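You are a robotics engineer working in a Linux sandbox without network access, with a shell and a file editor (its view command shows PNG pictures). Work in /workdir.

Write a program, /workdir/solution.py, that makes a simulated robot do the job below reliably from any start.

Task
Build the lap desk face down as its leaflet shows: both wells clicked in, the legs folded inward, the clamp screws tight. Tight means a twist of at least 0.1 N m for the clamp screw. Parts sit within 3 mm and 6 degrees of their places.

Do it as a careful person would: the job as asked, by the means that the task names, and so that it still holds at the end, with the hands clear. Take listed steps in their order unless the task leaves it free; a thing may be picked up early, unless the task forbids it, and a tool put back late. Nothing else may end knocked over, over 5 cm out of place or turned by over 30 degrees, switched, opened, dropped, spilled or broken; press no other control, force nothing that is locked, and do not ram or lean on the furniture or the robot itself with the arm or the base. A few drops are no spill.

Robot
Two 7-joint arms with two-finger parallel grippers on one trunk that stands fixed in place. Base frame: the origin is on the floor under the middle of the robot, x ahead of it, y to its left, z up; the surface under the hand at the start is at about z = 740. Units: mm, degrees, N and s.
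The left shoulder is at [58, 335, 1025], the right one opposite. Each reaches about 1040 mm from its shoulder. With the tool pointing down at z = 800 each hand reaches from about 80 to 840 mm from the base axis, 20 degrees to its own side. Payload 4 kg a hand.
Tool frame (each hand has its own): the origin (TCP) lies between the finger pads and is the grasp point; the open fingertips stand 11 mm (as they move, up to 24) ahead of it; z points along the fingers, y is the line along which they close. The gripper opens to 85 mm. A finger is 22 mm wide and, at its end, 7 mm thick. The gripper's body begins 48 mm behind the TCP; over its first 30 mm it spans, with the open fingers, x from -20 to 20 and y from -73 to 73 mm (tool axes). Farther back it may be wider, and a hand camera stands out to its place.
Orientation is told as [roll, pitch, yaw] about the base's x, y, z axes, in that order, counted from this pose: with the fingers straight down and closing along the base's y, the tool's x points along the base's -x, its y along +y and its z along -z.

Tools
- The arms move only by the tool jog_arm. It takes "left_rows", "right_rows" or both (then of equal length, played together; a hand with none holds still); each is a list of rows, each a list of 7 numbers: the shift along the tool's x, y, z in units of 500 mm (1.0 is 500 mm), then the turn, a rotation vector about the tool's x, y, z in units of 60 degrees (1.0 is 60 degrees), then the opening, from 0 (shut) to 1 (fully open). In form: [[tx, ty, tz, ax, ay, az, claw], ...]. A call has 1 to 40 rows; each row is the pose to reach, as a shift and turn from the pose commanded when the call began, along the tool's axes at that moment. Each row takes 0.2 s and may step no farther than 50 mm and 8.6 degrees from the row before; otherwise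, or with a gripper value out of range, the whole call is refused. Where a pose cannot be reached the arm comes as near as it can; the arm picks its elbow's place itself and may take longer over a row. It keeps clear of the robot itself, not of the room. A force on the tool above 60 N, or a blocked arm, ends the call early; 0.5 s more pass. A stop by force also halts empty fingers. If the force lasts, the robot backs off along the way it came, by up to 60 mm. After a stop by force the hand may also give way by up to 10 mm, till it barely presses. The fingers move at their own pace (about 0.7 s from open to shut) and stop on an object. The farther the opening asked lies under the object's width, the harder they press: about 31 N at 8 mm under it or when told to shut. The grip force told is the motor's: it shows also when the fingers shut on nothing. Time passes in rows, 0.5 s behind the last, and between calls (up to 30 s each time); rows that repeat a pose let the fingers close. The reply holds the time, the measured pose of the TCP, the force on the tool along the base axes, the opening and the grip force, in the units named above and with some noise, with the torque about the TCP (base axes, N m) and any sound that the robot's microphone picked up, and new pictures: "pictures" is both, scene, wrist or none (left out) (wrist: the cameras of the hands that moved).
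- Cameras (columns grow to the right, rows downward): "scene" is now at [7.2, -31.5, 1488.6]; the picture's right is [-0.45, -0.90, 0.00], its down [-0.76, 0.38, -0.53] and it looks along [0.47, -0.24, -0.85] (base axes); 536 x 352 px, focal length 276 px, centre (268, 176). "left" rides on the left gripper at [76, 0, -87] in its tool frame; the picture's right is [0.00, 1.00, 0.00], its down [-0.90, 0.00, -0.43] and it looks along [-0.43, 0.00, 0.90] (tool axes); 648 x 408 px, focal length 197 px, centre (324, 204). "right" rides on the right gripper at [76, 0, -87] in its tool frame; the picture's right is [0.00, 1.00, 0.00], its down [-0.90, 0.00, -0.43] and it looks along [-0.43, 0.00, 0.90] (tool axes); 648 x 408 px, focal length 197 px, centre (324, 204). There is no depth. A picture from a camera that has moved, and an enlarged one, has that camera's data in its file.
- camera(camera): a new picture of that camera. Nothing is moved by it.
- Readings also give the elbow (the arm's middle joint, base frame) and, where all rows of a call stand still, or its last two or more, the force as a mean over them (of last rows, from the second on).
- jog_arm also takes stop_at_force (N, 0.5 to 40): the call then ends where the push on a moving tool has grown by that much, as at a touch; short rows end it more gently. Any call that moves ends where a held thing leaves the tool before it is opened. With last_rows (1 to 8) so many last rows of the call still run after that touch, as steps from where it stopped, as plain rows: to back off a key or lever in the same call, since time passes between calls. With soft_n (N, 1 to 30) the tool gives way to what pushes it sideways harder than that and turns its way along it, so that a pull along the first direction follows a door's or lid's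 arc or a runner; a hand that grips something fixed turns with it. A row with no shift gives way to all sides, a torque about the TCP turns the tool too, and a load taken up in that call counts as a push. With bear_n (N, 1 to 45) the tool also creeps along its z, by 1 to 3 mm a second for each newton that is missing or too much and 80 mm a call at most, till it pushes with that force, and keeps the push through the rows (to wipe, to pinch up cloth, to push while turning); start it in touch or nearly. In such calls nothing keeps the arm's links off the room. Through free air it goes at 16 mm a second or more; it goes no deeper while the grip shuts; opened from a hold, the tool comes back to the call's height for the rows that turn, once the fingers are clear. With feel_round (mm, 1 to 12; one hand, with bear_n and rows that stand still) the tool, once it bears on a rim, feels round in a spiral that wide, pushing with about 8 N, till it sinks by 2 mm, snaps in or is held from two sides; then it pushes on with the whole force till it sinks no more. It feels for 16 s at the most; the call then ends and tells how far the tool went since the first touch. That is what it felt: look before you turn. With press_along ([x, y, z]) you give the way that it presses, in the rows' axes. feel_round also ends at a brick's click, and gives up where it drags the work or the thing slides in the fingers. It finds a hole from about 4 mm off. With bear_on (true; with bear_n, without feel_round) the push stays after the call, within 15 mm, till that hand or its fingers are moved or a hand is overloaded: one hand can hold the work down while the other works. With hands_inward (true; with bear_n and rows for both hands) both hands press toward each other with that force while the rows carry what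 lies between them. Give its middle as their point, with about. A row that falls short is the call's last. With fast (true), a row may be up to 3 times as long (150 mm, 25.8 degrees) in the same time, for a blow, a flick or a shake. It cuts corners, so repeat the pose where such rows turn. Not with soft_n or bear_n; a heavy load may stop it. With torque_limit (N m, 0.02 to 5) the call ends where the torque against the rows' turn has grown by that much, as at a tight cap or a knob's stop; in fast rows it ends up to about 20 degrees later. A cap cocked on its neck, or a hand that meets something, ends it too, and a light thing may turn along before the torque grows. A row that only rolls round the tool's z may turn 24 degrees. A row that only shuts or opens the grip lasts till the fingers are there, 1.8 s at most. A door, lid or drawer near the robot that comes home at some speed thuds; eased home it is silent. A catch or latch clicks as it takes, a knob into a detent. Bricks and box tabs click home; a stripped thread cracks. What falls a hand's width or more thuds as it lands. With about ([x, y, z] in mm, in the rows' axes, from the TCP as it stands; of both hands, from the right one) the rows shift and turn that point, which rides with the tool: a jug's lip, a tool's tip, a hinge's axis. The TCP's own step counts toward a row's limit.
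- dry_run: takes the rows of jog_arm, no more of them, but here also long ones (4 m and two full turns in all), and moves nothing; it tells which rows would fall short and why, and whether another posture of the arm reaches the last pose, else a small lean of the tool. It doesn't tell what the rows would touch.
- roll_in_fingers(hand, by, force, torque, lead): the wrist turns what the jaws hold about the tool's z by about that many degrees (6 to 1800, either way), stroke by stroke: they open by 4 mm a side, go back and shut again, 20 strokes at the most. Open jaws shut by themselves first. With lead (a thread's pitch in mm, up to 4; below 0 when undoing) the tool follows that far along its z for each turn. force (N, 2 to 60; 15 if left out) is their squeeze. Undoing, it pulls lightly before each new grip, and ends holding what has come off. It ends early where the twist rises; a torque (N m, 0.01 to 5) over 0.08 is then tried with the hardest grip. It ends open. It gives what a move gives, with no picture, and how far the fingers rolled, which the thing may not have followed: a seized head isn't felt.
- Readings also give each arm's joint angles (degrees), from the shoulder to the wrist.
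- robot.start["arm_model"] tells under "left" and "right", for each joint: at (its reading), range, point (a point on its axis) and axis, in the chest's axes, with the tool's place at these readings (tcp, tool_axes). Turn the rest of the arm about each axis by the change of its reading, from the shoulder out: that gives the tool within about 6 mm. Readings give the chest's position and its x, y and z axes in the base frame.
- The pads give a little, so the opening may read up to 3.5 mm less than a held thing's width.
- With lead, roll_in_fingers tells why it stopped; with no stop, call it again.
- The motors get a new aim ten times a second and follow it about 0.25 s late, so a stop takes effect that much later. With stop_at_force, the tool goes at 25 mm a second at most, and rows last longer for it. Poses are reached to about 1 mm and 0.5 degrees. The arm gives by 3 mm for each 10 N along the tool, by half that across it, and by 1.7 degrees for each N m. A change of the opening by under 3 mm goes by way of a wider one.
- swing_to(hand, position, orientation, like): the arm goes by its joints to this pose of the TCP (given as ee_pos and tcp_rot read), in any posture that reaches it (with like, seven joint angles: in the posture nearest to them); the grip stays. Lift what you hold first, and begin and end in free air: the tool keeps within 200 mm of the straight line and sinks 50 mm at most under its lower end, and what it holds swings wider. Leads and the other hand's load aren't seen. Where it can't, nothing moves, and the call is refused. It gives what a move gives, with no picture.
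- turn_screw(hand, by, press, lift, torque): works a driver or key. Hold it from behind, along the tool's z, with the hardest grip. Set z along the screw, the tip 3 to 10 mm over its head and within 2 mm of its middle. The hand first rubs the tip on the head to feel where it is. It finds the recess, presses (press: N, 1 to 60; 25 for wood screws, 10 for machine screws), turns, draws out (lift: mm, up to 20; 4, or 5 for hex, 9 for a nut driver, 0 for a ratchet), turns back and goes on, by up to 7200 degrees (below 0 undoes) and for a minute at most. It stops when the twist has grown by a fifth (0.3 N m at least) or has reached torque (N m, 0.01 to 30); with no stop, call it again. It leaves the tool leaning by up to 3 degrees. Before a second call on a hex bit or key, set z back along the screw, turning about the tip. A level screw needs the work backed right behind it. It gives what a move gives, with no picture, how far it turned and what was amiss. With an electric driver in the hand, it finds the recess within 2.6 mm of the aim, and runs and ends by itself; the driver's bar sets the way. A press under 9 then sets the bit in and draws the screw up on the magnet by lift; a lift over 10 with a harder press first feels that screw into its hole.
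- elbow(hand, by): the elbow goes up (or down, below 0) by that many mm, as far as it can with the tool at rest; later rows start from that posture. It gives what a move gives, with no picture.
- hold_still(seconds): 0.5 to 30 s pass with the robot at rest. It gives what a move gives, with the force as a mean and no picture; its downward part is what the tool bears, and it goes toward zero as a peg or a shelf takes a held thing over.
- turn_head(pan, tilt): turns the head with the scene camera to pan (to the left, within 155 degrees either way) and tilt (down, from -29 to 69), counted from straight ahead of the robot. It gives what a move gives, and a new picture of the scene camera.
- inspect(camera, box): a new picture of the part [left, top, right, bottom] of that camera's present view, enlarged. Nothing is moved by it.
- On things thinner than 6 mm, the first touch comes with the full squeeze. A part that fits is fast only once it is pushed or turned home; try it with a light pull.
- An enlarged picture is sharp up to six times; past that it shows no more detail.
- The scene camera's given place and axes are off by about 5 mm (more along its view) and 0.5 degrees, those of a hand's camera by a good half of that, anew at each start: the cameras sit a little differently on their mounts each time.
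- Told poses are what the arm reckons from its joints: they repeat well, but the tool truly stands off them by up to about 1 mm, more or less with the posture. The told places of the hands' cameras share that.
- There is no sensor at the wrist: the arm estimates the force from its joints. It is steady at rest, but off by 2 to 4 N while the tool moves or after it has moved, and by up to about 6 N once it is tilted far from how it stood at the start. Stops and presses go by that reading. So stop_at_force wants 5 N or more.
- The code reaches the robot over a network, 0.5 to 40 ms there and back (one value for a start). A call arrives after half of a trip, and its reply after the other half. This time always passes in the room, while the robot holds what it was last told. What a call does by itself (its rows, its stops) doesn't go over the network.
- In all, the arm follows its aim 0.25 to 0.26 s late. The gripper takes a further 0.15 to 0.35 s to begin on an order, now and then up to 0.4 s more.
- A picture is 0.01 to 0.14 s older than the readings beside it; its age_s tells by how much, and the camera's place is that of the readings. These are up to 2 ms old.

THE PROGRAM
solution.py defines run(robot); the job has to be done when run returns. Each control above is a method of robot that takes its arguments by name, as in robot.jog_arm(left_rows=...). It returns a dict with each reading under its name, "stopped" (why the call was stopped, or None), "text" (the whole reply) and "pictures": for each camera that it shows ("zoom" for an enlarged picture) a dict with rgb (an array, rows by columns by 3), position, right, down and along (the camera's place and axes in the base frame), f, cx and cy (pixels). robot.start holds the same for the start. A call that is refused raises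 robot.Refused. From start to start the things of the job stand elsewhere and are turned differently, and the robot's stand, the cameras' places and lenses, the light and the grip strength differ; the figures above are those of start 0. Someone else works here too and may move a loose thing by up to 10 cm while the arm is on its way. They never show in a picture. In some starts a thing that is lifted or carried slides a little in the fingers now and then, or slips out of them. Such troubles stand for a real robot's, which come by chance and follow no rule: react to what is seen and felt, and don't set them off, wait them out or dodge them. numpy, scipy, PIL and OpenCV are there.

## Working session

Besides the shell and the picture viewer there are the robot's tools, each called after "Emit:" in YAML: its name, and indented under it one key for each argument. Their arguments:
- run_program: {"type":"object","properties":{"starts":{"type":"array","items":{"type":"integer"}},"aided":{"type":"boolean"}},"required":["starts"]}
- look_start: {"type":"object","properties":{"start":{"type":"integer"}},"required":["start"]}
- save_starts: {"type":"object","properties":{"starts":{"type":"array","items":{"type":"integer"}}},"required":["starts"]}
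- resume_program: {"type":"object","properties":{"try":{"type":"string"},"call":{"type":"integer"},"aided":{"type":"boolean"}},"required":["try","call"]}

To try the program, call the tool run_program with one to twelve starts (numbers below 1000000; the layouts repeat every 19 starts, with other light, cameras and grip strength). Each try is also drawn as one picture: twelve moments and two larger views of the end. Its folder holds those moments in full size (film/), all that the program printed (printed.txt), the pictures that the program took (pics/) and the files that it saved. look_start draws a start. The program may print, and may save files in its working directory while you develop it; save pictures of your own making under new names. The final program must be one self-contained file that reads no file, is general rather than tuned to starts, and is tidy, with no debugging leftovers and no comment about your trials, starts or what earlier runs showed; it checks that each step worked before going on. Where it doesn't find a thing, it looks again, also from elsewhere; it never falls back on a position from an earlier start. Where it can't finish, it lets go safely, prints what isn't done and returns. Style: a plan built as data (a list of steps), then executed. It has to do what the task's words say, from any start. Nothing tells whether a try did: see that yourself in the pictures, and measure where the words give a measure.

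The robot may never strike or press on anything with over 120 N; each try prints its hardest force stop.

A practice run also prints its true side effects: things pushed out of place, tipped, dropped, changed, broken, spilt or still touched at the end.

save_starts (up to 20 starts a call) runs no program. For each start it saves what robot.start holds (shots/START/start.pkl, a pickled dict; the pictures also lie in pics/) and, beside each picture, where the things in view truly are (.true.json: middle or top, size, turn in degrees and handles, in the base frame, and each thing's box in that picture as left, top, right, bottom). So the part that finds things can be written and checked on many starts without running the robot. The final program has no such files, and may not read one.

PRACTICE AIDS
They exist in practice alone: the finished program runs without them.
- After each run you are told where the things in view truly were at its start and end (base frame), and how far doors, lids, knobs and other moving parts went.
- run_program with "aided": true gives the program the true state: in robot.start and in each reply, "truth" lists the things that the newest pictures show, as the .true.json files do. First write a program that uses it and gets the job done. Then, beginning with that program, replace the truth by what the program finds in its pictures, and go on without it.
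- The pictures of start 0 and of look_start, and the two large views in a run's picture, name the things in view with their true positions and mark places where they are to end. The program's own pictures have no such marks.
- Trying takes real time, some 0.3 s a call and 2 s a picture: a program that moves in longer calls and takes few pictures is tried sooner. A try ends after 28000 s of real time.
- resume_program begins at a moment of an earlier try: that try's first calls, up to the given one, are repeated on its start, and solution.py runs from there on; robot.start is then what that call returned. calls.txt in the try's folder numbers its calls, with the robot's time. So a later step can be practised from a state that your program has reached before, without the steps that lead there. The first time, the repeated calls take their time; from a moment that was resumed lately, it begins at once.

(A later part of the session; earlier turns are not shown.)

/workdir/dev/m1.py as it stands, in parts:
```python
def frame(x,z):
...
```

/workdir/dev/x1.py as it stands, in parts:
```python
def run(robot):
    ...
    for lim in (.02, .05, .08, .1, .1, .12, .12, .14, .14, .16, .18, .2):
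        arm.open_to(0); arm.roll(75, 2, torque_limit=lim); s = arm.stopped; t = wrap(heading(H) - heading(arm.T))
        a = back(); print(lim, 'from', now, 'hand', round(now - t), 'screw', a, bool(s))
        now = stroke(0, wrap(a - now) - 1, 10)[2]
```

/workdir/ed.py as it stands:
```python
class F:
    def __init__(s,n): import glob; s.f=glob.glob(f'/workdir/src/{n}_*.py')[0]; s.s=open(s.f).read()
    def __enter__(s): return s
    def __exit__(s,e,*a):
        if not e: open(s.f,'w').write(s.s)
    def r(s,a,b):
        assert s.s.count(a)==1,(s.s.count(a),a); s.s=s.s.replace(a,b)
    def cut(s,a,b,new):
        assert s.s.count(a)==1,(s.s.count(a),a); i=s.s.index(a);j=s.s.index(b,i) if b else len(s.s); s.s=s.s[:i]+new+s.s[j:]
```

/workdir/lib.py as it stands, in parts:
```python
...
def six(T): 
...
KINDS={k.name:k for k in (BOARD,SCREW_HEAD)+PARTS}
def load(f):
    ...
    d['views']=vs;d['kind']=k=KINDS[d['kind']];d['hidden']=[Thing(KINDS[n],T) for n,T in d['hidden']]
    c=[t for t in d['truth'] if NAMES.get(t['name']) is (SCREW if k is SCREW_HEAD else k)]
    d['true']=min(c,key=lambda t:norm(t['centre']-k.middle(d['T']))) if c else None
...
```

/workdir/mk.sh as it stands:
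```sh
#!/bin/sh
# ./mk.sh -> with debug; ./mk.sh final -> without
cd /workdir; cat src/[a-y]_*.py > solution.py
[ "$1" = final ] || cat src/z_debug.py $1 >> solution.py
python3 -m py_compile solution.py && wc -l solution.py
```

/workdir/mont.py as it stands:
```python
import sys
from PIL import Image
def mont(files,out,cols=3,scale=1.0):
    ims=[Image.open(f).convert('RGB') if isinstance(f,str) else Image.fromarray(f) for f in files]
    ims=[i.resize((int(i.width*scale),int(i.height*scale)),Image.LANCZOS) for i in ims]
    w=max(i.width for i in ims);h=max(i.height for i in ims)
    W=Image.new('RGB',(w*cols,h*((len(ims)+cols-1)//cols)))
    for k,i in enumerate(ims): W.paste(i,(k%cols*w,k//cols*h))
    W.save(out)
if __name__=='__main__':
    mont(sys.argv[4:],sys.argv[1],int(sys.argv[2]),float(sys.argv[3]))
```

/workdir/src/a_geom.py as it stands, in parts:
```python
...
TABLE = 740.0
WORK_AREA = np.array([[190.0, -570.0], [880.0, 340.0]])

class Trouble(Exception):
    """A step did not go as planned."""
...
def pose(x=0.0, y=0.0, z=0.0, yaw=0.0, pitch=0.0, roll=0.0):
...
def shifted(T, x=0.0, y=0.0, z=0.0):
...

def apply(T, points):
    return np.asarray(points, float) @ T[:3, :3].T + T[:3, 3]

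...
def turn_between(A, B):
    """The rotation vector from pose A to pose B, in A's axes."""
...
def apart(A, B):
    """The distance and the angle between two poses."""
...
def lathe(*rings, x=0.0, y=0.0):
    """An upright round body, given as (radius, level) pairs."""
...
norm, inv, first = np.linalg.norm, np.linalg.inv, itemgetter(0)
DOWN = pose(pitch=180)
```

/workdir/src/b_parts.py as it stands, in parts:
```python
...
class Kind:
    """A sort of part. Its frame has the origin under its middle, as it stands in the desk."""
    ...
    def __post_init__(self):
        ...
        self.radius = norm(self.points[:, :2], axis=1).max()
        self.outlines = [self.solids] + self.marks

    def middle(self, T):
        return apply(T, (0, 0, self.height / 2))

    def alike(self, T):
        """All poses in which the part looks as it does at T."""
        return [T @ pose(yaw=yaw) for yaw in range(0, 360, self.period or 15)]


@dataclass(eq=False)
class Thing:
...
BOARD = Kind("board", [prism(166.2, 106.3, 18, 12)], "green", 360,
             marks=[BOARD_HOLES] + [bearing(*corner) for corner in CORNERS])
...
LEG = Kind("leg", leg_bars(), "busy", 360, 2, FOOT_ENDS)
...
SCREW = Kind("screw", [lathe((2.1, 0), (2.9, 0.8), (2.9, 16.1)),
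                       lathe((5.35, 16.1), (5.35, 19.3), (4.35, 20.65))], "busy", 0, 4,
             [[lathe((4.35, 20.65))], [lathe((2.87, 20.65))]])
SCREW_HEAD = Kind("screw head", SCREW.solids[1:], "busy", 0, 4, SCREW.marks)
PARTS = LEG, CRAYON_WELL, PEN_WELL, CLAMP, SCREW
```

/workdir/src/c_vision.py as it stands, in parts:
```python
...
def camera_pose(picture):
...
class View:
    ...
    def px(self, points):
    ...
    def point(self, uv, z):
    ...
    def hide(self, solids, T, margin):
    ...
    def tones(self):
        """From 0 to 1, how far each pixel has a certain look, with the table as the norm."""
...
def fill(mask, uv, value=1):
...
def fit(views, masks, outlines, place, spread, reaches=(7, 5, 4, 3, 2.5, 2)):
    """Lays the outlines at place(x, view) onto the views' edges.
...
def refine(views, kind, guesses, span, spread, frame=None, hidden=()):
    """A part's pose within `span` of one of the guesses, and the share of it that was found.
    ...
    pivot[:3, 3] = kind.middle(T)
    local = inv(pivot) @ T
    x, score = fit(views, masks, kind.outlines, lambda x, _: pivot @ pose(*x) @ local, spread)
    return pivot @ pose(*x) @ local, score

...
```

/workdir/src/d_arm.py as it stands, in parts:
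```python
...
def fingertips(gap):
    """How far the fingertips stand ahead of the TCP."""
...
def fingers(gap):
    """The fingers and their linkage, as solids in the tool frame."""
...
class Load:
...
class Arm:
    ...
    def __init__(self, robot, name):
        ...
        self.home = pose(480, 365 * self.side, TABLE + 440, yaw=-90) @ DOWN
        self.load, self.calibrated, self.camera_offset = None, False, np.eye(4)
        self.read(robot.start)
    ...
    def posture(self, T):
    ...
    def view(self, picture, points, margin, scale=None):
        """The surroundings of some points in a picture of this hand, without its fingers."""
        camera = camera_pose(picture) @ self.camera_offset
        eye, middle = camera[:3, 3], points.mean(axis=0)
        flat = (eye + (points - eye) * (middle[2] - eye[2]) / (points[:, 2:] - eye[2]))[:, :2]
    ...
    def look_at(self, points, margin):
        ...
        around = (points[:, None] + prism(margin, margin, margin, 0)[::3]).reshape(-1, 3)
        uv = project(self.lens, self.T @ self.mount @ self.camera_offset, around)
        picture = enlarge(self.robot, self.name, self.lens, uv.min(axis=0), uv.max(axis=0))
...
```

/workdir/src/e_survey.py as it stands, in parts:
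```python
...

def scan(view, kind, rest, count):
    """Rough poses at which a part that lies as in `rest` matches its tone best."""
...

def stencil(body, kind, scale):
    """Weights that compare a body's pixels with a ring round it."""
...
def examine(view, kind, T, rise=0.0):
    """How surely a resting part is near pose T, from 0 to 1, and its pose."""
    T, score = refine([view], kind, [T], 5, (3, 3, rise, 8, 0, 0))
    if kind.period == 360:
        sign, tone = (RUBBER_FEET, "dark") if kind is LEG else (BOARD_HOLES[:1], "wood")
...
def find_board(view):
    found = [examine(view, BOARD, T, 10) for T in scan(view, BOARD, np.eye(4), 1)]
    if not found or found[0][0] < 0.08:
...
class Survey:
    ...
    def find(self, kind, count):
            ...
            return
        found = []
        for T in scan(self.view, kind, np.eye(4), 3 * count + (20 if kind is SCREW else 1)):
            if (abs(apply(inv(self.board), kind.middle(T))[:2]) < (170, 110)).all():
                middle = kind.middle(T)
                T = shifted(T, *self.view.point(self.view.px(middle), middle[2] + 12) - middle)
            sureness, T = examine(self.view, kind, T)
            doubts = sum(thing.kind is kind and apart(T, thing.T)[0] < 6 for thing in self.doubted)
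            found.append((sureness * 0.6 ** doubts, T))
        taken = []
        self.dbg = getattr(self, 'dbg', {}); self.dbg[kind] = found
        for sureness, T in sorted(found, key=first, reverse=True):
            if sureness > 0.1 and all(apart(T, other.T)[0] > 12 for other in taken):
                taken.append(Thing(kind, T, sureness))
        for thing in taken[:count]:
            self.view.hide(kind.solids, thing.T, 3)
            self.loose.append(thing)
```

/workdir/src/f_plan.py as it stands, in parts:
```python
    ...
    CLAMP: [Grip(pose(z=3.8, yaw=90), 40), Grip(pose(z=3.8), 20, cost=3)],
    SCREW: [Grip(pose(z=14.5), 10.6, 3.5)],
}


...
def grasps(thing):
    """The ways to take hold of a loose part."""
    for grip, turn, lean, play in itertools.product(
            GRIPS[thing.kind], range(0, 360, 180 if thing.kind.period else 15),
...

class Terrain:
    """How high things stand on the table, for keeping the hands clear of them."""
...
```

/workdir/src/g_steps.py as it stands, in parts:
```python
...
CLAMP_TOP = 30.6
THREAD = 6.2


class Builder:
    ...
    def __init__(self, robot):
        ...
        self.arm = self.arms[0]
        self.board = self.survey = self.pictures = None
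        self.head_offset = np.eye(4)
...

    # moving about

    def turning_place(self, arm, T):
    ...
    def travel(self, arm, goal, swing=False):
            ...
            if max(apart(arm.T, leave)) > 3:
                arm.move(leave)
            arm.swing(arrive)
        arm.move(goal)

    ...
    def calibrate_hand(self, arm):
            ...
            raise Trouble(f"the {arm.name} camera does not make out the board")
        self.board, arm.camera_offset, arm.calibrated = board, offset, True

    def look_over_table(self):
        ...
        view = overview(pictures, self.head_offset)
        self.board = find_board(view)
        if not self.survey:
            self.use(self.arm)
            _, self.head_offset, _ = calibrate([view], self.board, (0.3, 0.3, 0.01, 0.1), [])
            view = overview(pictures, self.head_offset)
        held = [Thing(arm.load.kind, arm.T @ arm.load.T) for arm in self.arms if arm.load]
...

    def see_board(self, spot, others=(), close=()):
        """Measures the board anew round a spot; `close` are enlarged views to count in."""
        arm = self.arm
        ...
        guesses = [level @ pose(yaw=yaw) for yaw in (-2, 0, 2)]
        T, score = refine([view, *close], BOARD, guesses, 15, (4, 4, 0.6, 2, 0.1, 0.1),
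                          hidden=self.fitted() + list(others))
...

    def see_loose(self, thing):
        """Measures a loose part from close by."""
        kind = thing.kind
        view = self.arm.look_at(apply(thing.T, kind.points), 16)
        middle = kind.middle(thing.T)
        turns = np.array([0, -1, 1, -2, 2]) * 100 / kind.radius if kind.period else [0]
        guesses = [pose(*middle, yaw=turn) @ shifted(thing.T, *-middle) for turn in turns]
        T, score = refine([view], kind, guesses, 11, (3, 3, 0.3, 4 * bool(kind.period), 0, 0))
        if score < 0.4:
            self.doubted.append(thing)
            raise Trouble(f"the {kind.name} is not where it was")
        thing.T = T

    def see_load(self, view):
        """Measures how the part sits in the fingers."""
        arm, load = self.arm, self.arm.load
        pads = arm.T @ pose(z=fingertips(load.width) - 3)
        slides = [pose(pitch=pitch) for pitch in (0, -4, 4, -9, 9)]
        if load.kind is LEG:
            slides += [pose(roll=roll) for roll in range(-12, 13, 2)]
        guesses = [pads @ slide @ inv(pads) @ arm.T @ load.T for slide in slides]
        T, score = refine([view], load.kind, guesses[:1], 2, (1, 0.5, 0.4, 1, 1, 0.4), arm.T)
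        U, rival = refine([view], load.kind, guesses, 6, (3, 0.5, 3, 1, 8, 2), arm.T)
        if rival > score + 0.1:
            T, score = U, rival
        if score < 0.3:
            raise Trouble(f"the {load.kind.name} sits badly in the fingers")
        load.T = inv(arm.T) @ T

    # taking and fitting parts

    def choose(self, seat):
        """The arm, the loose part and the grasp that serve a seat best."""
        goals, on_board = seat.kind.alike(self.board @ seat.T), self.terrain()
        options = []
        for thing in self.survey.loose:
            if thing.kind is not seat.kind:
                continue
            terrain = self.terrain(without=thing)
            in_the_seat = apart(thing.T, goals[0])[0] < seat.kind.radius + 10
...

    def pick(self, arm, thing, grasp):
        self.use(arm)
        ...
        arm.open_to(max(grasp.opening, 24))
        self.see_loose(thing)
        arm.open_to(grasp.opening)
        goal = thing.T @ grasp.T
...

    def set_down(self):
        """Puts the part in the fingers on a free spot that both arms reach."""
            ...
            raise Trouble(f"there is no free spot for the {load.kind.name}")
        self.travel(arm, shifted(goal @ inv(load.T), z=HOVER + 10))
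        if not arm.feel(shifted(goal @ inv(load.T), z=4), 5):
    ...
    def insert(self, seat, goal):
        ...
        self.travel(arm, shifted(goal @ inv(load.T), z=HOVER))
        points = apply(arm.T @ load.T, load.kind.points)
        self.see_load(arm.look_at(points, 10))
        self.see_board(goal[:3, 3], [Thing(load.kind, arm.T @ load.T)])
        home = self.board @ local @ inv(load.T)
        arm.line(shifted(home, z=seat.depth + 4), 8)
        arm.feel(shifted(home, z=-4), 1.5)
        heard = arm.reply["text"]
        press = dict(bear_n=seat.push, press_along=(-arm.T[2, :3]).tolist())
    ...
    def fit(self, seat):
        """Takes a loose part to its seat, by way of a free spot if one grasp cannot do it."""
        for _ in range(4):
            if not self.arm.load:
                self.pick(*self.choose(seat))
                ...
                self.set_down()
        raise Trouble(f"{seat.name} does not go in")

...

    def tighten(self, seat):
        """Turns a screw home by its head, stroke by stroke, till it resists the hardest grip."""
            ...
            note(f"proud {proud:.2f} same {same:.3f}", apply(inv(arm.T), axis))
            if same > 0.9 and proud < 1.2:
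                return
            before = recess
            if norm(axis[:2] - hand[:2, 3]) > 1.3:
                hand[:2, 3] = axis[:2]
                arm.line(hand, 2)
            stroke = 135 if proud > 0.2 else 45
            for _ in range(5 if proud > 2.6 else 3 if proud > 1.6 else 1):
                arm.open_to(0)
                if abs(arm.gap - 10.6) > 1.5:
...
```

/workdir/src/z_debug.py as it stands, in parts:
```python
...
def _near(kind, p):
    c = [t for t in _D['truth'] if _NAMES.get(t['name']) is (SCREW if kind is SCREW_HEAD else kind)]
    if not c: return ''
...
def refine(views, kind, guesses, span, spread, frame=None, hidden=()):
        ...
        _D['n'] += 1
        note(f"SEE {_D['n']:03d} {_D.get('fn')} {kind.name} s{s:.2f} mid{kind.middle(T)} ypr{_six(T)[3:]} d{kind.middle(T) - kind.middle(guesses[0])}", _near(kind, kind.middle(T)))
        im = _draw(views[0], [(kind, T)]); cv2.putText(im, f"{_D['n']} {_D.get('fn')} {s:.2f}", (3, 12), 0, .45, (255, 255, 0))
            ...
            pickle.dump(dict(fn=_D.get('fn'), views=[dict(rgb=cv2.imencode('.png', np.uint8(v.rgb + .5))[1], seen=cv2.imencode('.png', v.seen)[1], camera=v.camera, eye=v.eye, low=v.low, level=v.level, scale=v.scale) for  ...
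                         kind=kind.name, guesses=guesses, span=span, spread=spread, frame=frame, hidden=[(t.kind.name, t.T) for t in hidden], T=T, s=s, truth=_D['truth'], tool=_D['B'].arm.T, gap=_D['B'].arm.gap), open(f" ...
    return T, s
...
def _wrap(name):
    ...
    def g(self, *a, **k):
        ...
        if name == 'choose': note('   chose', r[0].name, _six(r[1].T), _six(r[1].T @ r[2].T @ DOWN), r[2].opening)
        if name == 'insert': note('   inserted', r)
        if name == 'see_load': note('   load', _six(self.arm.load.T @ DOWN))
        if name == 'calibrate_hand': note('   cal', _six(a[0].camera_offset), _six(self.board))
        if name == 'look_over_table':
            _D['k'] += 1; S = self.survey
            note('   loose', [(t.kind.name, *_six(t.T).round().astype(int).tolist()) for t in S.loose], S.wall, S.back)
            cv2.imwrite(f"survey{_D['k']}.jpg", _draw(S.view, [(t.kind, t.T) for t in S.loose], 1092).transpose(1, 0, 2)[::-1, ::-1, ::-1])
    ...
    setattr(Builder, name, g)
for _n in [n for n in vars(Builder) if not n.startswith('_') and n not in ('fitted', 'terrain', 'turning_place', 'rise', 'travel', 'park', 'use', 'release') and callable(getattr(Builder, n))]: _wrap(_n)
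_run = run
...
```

```bash
cd /workdir && cat > e1.py <<'E'
from ed import F
with F('a') as f:
    f.r("[880.0, 340.0]]", "[880.0, 430.0]]")
    f.r('''def apply(T, points):''', '''def about(pivot, change, T):
    """Pose T after a change that is given in the pivot's frame."""
    return pivot @ change @ inv(pivot) @ T


def apply(T, points):''')
with F('b') as f:
    f.r('''        self.outlines = [self.solids] + self.marks
''', '''        self.outlines = [self.solids] + self.marks
        self.part, self.tumble, self.ways = self, np.eye(4), [self]

    def fallen(self, tumble):
        """The same part as it lies after tipping over; `tumble` is its pose in the new frame."""
        way = Kind(self.name, [apply(tumble, solid) for solid in self.solids], self.tone, 360)
        way.part, way.tumble = self, tumble
        self.ways.append(way)
        return way
''')
    f.r('''SCREW_HEAD = ''', '''LYING_SCREW = SCREW.fallen(pose(-10, 0, 2.6, pitch=80.5))
SCREW_HEAD = ''')
with F('c') as f:
    f.r('''    local = inv(pivot) @ T
    x, score = fit(views, masks, kind.outlines, lambda x, _: pivot @ pose(*x) @ local, spread)
    return pivot @ pose(*x) @ local, score''', '''    x, score = fit(views, masks, kind.outlines, lambda x, _: about(pivot, pose(*x), T), spread)
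    return about(pivot, pose(*x), T), score''')
with F('d') as f:
    f.r('''        self.load, self.calibrated, self.camera_offset = None, False, np.eye(4)''', '''        self.load, self.calibrated = None, False''')
    f.r('''        camera = camera_pose(picture) @ self.camera_offset
''', '''        camera = self.T @ self.mount
''')
    f.r('''self.T @ self.mount @ self.camera_offset, around''', '''self.T @ self.mount, around''')
with F('e') as f:
    f.cut('def scan(', 'def stencil', '''def scan(view, kind, count):
    """Rough poses at which a part on the table matches its tone best."""
    shrink = 1.0 if kind.radius < 30 else 0.5
    scale = view.scale * shrink
    tone = cv2.resize(view.tones[kind.tone] * view.seen, None, fx=shrink, fy=shrink,
                      interpolation=cv2.INTER_AREA)
    middle = view.point(ndimage.center_of_mass(view.seen)[::-1], TABLE + kind.height / 2)
    half = int((kind.radius + kind.height + 10) * scale)
    poses, matches = [], []
    for yaw in np.arange(0, np.clip(kind.period, 1, 180), min(20, 280 / kind.radius)):
        poses.append(pose(*middle[:2], TABLE, yaw=yaw))
        body = np.zeros((2 * half + 1,) * 2, np.uint8)
        for solid in kind.solids:
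            fill(body, (view.px(apply(poses[-1], solid)) - view.px(middle)) * shrink + half)
        matches.append(cv2.filter2D(tone, -1, stencil(body, kind, scale),
                                    borderType=cv2.BORDER_CONSTANT))
    best, which = np.max(matches, axis=0), np.argmax(matches, axis=0)
    for _ in range(count):
        _, match, _, at = cv2.minMaxLoc(best)
        if match < 0.2:
            return
        there = view.point((np.array(at) + 0.5) / shrink - 0.5, middle[2])
        yield shifted(poses[which[at[::-1]]], *(there - middle))
        cv2.circle(best, at, int(max(14, kind.radius) * scale), -1, -1)


''')
    f.r('''    T, score = refine([view], kind, [T], 5, (3, 3, rise, 8, 0, 0))
    if kind.period == 360:''', '''    turns = range(0, 360, 15) if kind is LYING_SCREW else [0]
    T, score = refine([view], kind, [T @ pose(yaw=turn) for turn in turns], 5,
                      (3, 3, rise, 8, 0, 0))
    if kind in (LEG, BOARD):''')
    f.r("scan(view, BOARD, np.eye(4), 1)", "scan(view, BOARD, 1)")
    f.cut('''        found = []
        for T in scan(''', None, '''        found = []
        for way in kind.ways:
            for T in scan(self.view, way, 3 * count + (24 if kind is SCREW else 1)):
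                middle = way.middle(T)
                if (abs(apply(inv(self.board), middle)[:2]) < (170, 110)).all():
                    T = shifted(T, *self.view.point(self.view.px(middle), middle[2] + 12) - middle)
                sureness, T = examine(self.view, way, T)
                doubts = sum(thing.kind.part is kind and apart(T, thing.T)[0] < 10
                             for thing in self.doubted)
                found.append(Thing(way, T, sureness * 0.6 ** doubts))
        taken = []
        self.dbg = getattr(self, 'dbg', {}); self.dbg[kind] = found
        for thing in sorted(found, key=lambda thing: -thing.sureness):
            if thing.sureness > 0.1 and all(apart(thing.T, other.T)[0] > 15 for other in taken):
                taken.append(thing)
        for thing in taken[:count]:
            self.view.hide(thing.kind.solids, thing.T, 3)
            self.loose.append(thing)


''')
with F('f') as f:
    f.r('''    SCREW: [Grip(pose(z=14.5), 10.6, 3.5)],
''', '''    SCREW: [Grip(pose(z=14.5), 10.6, 3.5)],
    LYING_SCREW: [Grip(pose(5.3, 0, 2.5), 10.6, 1.7)],
''')
    f.cut('''    for grip, turn, lean, play in''', 'class Terrain', '''    leans = (0, -12, 12, -24, 24, -36, 36) if thing.kind is thing.kind.part else (0, -20, 20, 54)
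    for grip, turn, lean, play in itertools.product(
            GRIPS[thing.kind], range(0, 360, 180 if thing.kind.period else 15), leans, (14, 7)):
        sine = np.sin(np.radians(lean))
        along = np.sign(lean) * 11 - grip.slack / sine if 11 * abs(sine) > grip.slack else 0
        T = grip.spot @ pose(yaw=turn, pitch=lean) @ DOWN @ pose(along, 0, -fingertips(grip.width))
        cost = grip.cost + min(abs(lean), 36) / 3 + 14 / play
        yield Grasp(T, grip.width, grip.width + play, cost)


''')
with F('g') as f:
    f.r('''        self.board = self.survey = self.pictures = None''', '''        self.board = self.survey = None''')
    f.r('''    # moving about
''', '''    def goals(self, seat, kind):
        """The poses in which a part of this kind fills a seat."""
        return [T @ inv(kind.tumble) for T in seat.kind.alike(self.board @ seat.T)]

    # moving about
''')
    f.r('''                arm.move(leave)
''', '''                arm.move(leave)
                self.rise(arm)
''')
    f.r('''        self.board, arm.camera_offset, arm.calibrated = board, offset, True''', '''        self.board, arm.mount, arm.calibrated = board, arm.mount @ offset, True''')
    f.r('''        self.board = find_board(view)
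''', '''        board = find_board(view)
        if self.survey and apart(board, self.board)[1] > 90:
            board = board @ pose(yaw=180)
        self.board = board
''')
    f.r('''    def see_board(self, spot, others=(), close=()):
        """Measures the board anew round a spot; `close` are enlarged views to count in."""''', '''    def see_board(self, spot, others=()):
        """Measures the board anew round a spot."""''')
    f.r("[view, *close]", "[view]")
    f.cut('    def see_loose(', '    # taking and fitting', '''    def see_loose(self, thing):
        """Measures a loose part from close by; tells whether it lies much as was thought."""
        view = self.arm.look_at(apply(thing.T, thing.kind.points), 19)
        pivot, found = pose(*thing.kind.middle(thing.T)), []
        for way in thing.kind.part.ways:
            steps = 0 if not way.period else 2 if way is way.part else 22
            guesses = [about(pivot, pose(yaw=step * 100 / way.radius), thing.T)
                       for step in range(-steps, steps + 1)]
            T, score = refine([view], way, guesses, 14, (3, 3, 0.3, 4 * bool(steps), 0, 0))
            found.append((score, way, T))
        score, way, T = max(found, key=first)
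        if score < 0.42:
            self.doubted.append(thing)
            raise Trouble(f"the {way.name} is not where it was")
        as_thought = way is thing.kind and apart(T, thing.T)[1] < 12
        thing.kind, thing.T, thing.sureness = way, T, 1.0
        return as_thought

    def see_load(self):
        """Measures how the part sits in the fingers."""
        arm, load = self.arm, self.arm.load
        before, pads = arm.T @ load.T, arm.T @ pose(z=fingertips(load.width) - 3)
        view = arm.look_at(apply(before, load.kind.points), 10)
        slides = [pose(pitch=pitch) for pitch in (0, -4, 4, -9, 9, -15, 15)]
        if load.kind is LEG:
            slides += [pose(roll=droop * np.sign(load.T[1, 3])) for droop in range(2, 13, 2)]
        T, score = refine([view], load.kind, [before], 1.5, (1, 0.5, 0.4, 1, 0, 0), arm.T)
        U, rival = refine([view], load.kind, [about(pads, slide, before) for slide in slides], 6,
                          (3, 0.5, 3, 1, 8, 2 * (load.kind is LEG)), arm.T)
        if rival > score + 0.1:
            T, score = U, rival
        if score < 0.3:
            raise Trouble(f"the {load.kind.name} sits badly in the fingers")
        droop = turn_between(pads, T @ inv(before) @ pads)[0]     # levels out as the part lands
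        load.T = inv(arm.T) @ about(pads, pose(roll=-droop), T)

''')
    f.cut('    def choose(', '    def pick(', '''    def best_grasp(self, thing, seat):
        """How a loose part is best taken for a seat: (cost, arm, grasp)."""
        terrain, on_board = self.terrain(without=thing), self.terrain()
        options = []
        for grasp, arm in itertools.product(grasps(thing), self.arms):
            T = thing.T @ grasp.T
            cost = grasp.cost + effort(arm, terrain, T, grasp.opening)
            if cost < np.inf:
                cost += 2 * (arm is not self.arm) + 3 * (not arm.calibrated)
                cost += 25 * sum(apart(T, B)[0] < 12 and abs(T[:3, 1] @ B[:3, 1]) > 0.85
                                 for B in self.blocked)
                options.append((cost + abs(arm.posture(T)[6]) / 200, arm, grasp))
        best = np.inf, None, None
        for cost, arm, grasp in sorted(options, key=first):
            if cost < best[0]:
                load = Load(thing.kind, inv(grasp.T), grasp.width)
                cost += min(DETOUR, best_goal(arm, terrain, load, self.goals(seat, thing.kind))[0])
                best = min(best, (cost, arm, grasp), key=first)
        return best

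    def choose(self, seat):
        """The arm, the loose part and the grasp that serve a seat best."""
        options = []
        for thing in self.survey.loose:
            if thing.kind.part is seat.kind:
                cost, arm, grasp = self.best_grasp(thing, seat)
                in_the_seat = apart(thing.T, self.board @ seat.T)[0] < seat.kind.radius + 10
                cost += 200 * (max(0, 0.4 - thing.sureness) - in_the_seat) - thing.T[1, 3] / 40
                options.append((cost, arm, thing, grasp))
        cost, *choice = min(options, key=first, default=[np.inf])
        if cost == np.inf:
            raise Trouble(f"no {seat.kind.name} is in sight and within reach")
        return choice

''')
    f.r("terrain, on_board = self.terrain(without=thing), self.terrain()", "terrain = self.terrain(without=thing)")
    f.r('''        self.see_loose(thing)
''', '''        if not self.see_loose(thing):
            return
''')
    f.cut('    def set_down(', '''        self.travel(arm, shifted(goal @ inv(load.T), z=HOVER + 10))''', '''    def free_spot(self, seat):
        """A pose on the table for the part in the fingers, from which it can go to its seat."""
        arm, load, terrain = self.arm, self.arm.load, self.terrain()
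        room = lathe(*((r, 1) for r in np.arange(4, load.kind.radius + 36, 6)))
        spots = [pose(x, y, TABLE) for x in np.arange(self.survey.front + 60, 680, 25)
                 for y in range(-400, 260, 25)]
        spots.sort(key=lambda T: terrain.cost(apply(T, room)) + norm(T[:2, 3] - (430, 0)) / 20)
        options = []
        for spot, yaw in itertools.product(spots, range(0, 360, 30)):
            cost, goal = best_goal(arm, terrain, load, [spot @ pose(yaw=yaw)])
            if cost < 20:
                cost += self.best_grasp(Thing(load.kind, goal), seat)[0] if seat else 0
                options.append((cost, goal))
            if len(options) > 60 or len(options) > 11 and min(map(first, options)) < DETOUR:
                break
        if not options:
            raise Trouble(f"there is no free spot for the {load.kind.name}")
        return min(options, key=first)[1]

    def set_down(self, seat=None):
        arm, load, goal = self.arm, self.arm.load, self.free_spot(seat)
''')
    f.r('''        points = apply(arm.T @ load.T, load.kind.points)
        self.see_load(arm.look_at(points, 10))
''', '''        self.see_load()
''')
    f.r('''        arm.line(shifted(home, z=seat.depth + 4), 8)
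        arm.feel(shifted(home, z=-4), 1.5)
''', '''        arm.line(shifted(home, z=HOVER - 10), 8)
        if not arm.feel(shifted(home, z=seat.depth + 4), 4):
            arm.feel(shifted(home, z=-4), 1.5)
''')
    f.cut('''        for _ in range(4):
            if not self.arm.load:''', '''        raise Trouble(f"{seat.name} does not go in")''', '''        for _ in range(5):
            if not self.arm.load:
                self.pick(*self.choose(seat))
            arm, load = self.arm, self.arm.load
            if not load:
                continue
            cost, goal = best_goal(arm, self.terrain(), load, self.goals(seat, load.kind))
            if cost < DETOUR and any(self.insert(seat, self.board @ local)
                                     for local in [inv(self.board) @ goal] * 2):
                self.release()
                arm.line(shifted(arm.T, z=35), 10, rest=2)
                if self.check_seat(seat):
                    self.filled.append(seat)
                    return
            else:
                self.set_down(seat)
''')
    f.r('''THREAD = 6.2
''', '''THREAD = 6.2
DETOUR = 29         # the cost of setting a part down and taking it anew
''')
    f.r('''            if same > 0.9 and proud < 1.2:
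                return
            before = recess
            if norm(axis[:2] - hand[:2, 3]) > 1.3:
                hand[:2, 3] = axis[:2]
                arm.line(hand, 2)
''', '''            before = recess
            if norm(axis[:2] - hand[:2, 3]) > 1.3:
                hand[:2, 3] = axis[:2]
                arm.line(hand, 2)
            if same > 0.9 and proud < 1.2 and self.pull_up(seat):
                return
''')
    f.r('''                arm.open_to(0)
                if abs(arm.gap - 10.6) > 1.5:
                    arm.open_to(19)
                    raise Trouble(f"the fingers did not get {seat.name}")
''', '''                self.grip_head(seat)
''')
    f.r('''    def tighten(self, seat):''', '''    def grip_head(self, seat):
        self.arm.open_to(0)
        if abs(self.arm.gap - 10.6) > 1.5:
            self.arm.open_to(19)
            raise Trouble(f"the fingers did not get {seat.name}")

    def pull_up(self, seat):
        """Twists a seated head slowly and hard, a weak grip for longer; tells whether it held."""
        arm = self.arm
        self.grip_head(seat)
        spells = int(200 / max(20, arm.reading("finger_force")))
        for _ in range(spells):
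            arm.roll(12, 0.31)
        held = arm.gap > 9.6
        arm.open_to(19)
        arm.roll(-12 * spells)
        return held

    def tighten(self, seat):''')
with F('z') as f:
    f.r("_six(a[0].camera_offset)", "_six(a[0].mount)")
    f.r("(SCREW if kind is SCREW_HEAD else kind)", "(SCREW if kind is SCREW_HEAD else kind.part)")
    f.r("kind=kind.name, guesses", "kind=kind.name if kind is kind.part else 'lying', guesses")
    f.r("'fitted', 'terrain',", "'fitted', 'terrain', 'goals', 'best_grasp', 'grip_head',")
    f.r("[(t.kind.name, *_six(t.T).round().astype(int).tolist()) for t in S.loose], S.wall, S.back", "[(t.kind.name[:5] if t.kind is t.kind.part else 'LYING', *_six(t.T)[:4].round().astype(int).tolist(), round(t.sureness, 2)) for t in S.loose]")
    f.r("{_D.get('fn')} {kind.name} s", "{_D.get('fn')} {kind.name if kind is kind.part else 'LYING'} s")
    f.r("d{kind.middle(T) - kind.middle(guesses[0])}", "d{kind.middle(T) - kind.middle(guesses[0])}")
    f.r("        if name == 'insert':", "        if name == 'pull_up': self.see_screw(a[0], 0)\n        if name == 'insert':")
s=open('lib.py').read().replace("+PARTS}","+PARTS};KINDS['lying']=LYING_SCREW").replace("SCREW_HEAD else k)","SCREW_HEAD else k.part)");open('lib.py','w').write(s)
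E
python3 e1.py && ./mk.sh && cat > t6.py <<'E'
from lib import *
for f in sys.argv[1:]:
    d=pickle.load(open(f,'rb'));t0=time.time()
    v=overview(d['pics'],d['off']);S=Survey(v,d['board'],[Thing(KINDS[n],T) for n,T in d['fitted']],[])
    print(f[5:],round(time.time()-t0,1),[('L' if t.kind is LYING_SCREW else 's',*six(t.T)[[0,1,3]].round().astype(int).tolist(),round(t.sureness,2)) for t in sorted(S.dbg.get(SCREW,[]),key=lambda t:-t.sureness)[:11]])
E
python3 t6.py runs/026_start7/survey[245].pkl runs/026_start[0125]/survey1.pkl | tr -d "',"
```

```text
1344 solution.py
026_start7/survey2.pkl 3.8 [(L 495 32 -179 0.72) (s 492 32 0 0.65) (L 430 302 -74 0.65) (s 648 -136 0 0.64) (s 529 187 0 0.63) (L 530 187 21 0.59) (L 653 -139 0 0.58) (L 642 -25 105 0.35) (L 694 303 -75 0.34) (s 427 292 0 0.34) (L 638 -65 86 0.32)]
026_start7/survey4.pkl 3.1 [(L 430 302 -73 0.65) (L 693 304 -75 0.39) (L 642 -25 105 0.36) (L 592 298 -83 0.34) (s 427 292 0 0.33) (L 516 266 -21 0.33) (s 695 318 0 0.33) (L 639 -80 -82 0.32) (L 638 -65 86 0.32) (s 418 301 0 0.3) (s 656 102 0 0.27)]
026_start7/survey5.pkl 3.0 [(L 430 302 -74 0.66) (s 428 291 0 0.41) (L 696 301 -61 0.39) (L 592 298 -83 0.35) (L 639 -80 -82 0.28) (L 700 320 22 0.27) (s 418 301 0 0.27) (s 692 315 0 0.26) (L 536 368 -148 0.26) (L 624 101 106 0.26) (s 582 298 0 0.26)]
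026_start0/survey1.pkl 5.4 [(s 627 -211 0 0.66) (s 502 1 0 0.62) (s 663 -278 0 0.57) (L 668 -283 -15 0.53) (s 463 117 0 0.52) (L 632 -211 -31 0.45) (L 504 0 2 0.39) (L 653 15 105 0.29) (L 535 318 -150 0.29) (L 554 50 110 0.27) (L 682 -165 99 0.27)]
026_start1/survey1.pkl 5.5 [(s 639 -249 0 0.69) (s 501 204 0 0.63) (s 613 -99 0 0.58) (L 616 -101 -1 0.57) (s 568 197 0 0.56) (L 643 -252 -4 0.54) (L 502 204 25 0.51) (L 571 198 18 0.47) (L 641 -41 99 0.44) (L 693 304 -76 0.32) (L 535 368 -151 0.31)]
026_start2/survey1.pkl 5.9 [(s 584 -133 0 0.68) (s 485 140 0 0.61) (s 573 156 0 0.59) (L 544 -136 165 0.55) (s 540 -132 0 0.53) (L 590 -138 -179 0.52) (L 487 141 23 0.5) (L 718 -63 105 0.41) (L 746 301 -45 0.37) (L 577 155 34 0.37) (L 589 272 -151 0.35)]
026_start5/survey1.pkl 5.9 [(s 593 -58 0 0.68) (s 615 -143 -1 0.65) (s 492 -146 0 0.64) (L 498 -150 163 0.59) (s 520 143 0 0.57) (L 618 -145 0 0.56) (L 596 -59 14 0.52) (L 663 -92 99 0.43) (L 592 301 -86 0.42) (L 537 368 -150 0.35) (L 667 92 83 0.31)]
```

```bash
cd /workdir && python3 - <<'E'
from ed import F
with F('e') as f:
    f.r('''                found.append(Thing(way, T, sureness * 0.6 ** doubts))''','''                found.append(Thing(way, T, sureness * 0.6 ** doubts * 0.75 ** (way is not kind)))''')
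E
cat > t7.py <<'E'
from lib import *
print([ (s[:,2].min().round(2),s[:,0].min().round(1),s[:,0].max().round(1)) for s in LYING_SCREW.solids], apply(LYING_SCREW.tumble,(0,0,17.7)))
st=pickle.load(open('shots/7/start.pkl','rb'))
class R:
    start=st
    def camera(s,camera): return st
B=Builder(R())
d=pickle.load(open('runs/026_start7/survey4.pkl','rb'));B.board=d['board']
steps=plan(B.board);seats=list(dict.fromkeys(s.seat for s in steps));B.filled=seats[:8]
B.survey=Survey(overview(d['pics'],d['off']),d['board'],[Thing(KINDS[n],T) for n,T in d['fitted']],[])
for a in B.arms:a.calibrated=True
th=B.survey.loose[0]
for seat in seats[8:]:
  out=[]
  for yaw in range(0,360,45):
    th.T=pose(560,-280,TABLE,yaw=yaw);t0=time.time();c,a,g=B.best_grasp(th,seat)
    L=Load(th.kind,inv(g.T),g.width);cc,goal=best_goal(a,B.terrain(th),L,B.goals(seat,th.kind))
    out.append(f"{yaw}:{c:.0f}{a.name[0]} {six(g.T@DOWN)[4]:.0f} ins{cc:.0f} y{six(goal@g.T@DOWN)[3]:.0f}")
  print(seat.name,out,round(time.time()-t0,2))
E
python3 t7.py
```

```text
[(np.float64(-0.13), np.float64(-10.3), np.float64(6.4)), (np.float64(-0.02), np.float64(5.0), np.float64(11.1))] [7.46 0.   5.52]
screw 1 ['0:30r -0 ins45 y-136', '45:30r -0 ins45 y-136', '90:16r 54 ins2 y-46', '135:30r -0 ins50 y44', '180:18l 54 ins2 y-136', '225:30r -0 ins50 y44', '270:30r -0 ins50 y44', '315:30r -0 ins45 y-136'] 0.08
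screw 2 ['0:30r -0 ins44 y-46', '45:30r -0 ins44 y-46', '90:16r 54 ins2 y-46', '135:30r -0 ins50 y134', '180:19l 54 ins3 y-46', '225:30r -0 ins50 y134', '270:30r -0 ins50 y134', '315:30r -0 ins44 y-46'] 0.08
screw 3 ['0:30r -0 ins46 y164', '45:30r -0 ins46 y164', '90:18l 54 ins2 y29', '135:30r -0 ins50 y-46', '180:18l 54 ins2 y29', '225:30r -0 ins50 y-46', '270:30r -0 ins50 y-46', '315:30r -0 ins46 y164'] 0.08
screw 4 ['0:30r -0 ins49 y164', '45:30r -0 ins49 y164', '90:18l 54 ins2 y29', '135:30r -0 ins51 y134', '180:18l 54 ins2 y29', '225:30r -0 ins51 y134', '270:30r -0 ins51 y134', '315:30r -0 ins49 y164'] 0.08
```

```bash
cd /workdir && cat > dev/inj.py <<'E'

_insert, _dropped = Builder.insert, set()
def _drop(self, seat, goal):
    if seat.name in ('screw 1', 'screw 4') and seat.name not in _dropped:
        _dropped.add(seat.name); arm = self.arm
        if seat.name == 'screw 4':
            T = arm.T.copy(); T[:2, 3] += 0.35 * (goal[:2, 3] - T[:2, 3]); self.travel(arm, T)
        arm.jog([pose(pitch=6), pose(pitch=10, roll=4)])
        note('DROP', arm.T[:3, 3]); self.release(); raise Trouble('dropped on purpose')
    return _insert(self, seat, goal)
Builder.insert = _drop
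E
./mk.sh dev/inj.py
```

```text
1355 solution.py
```

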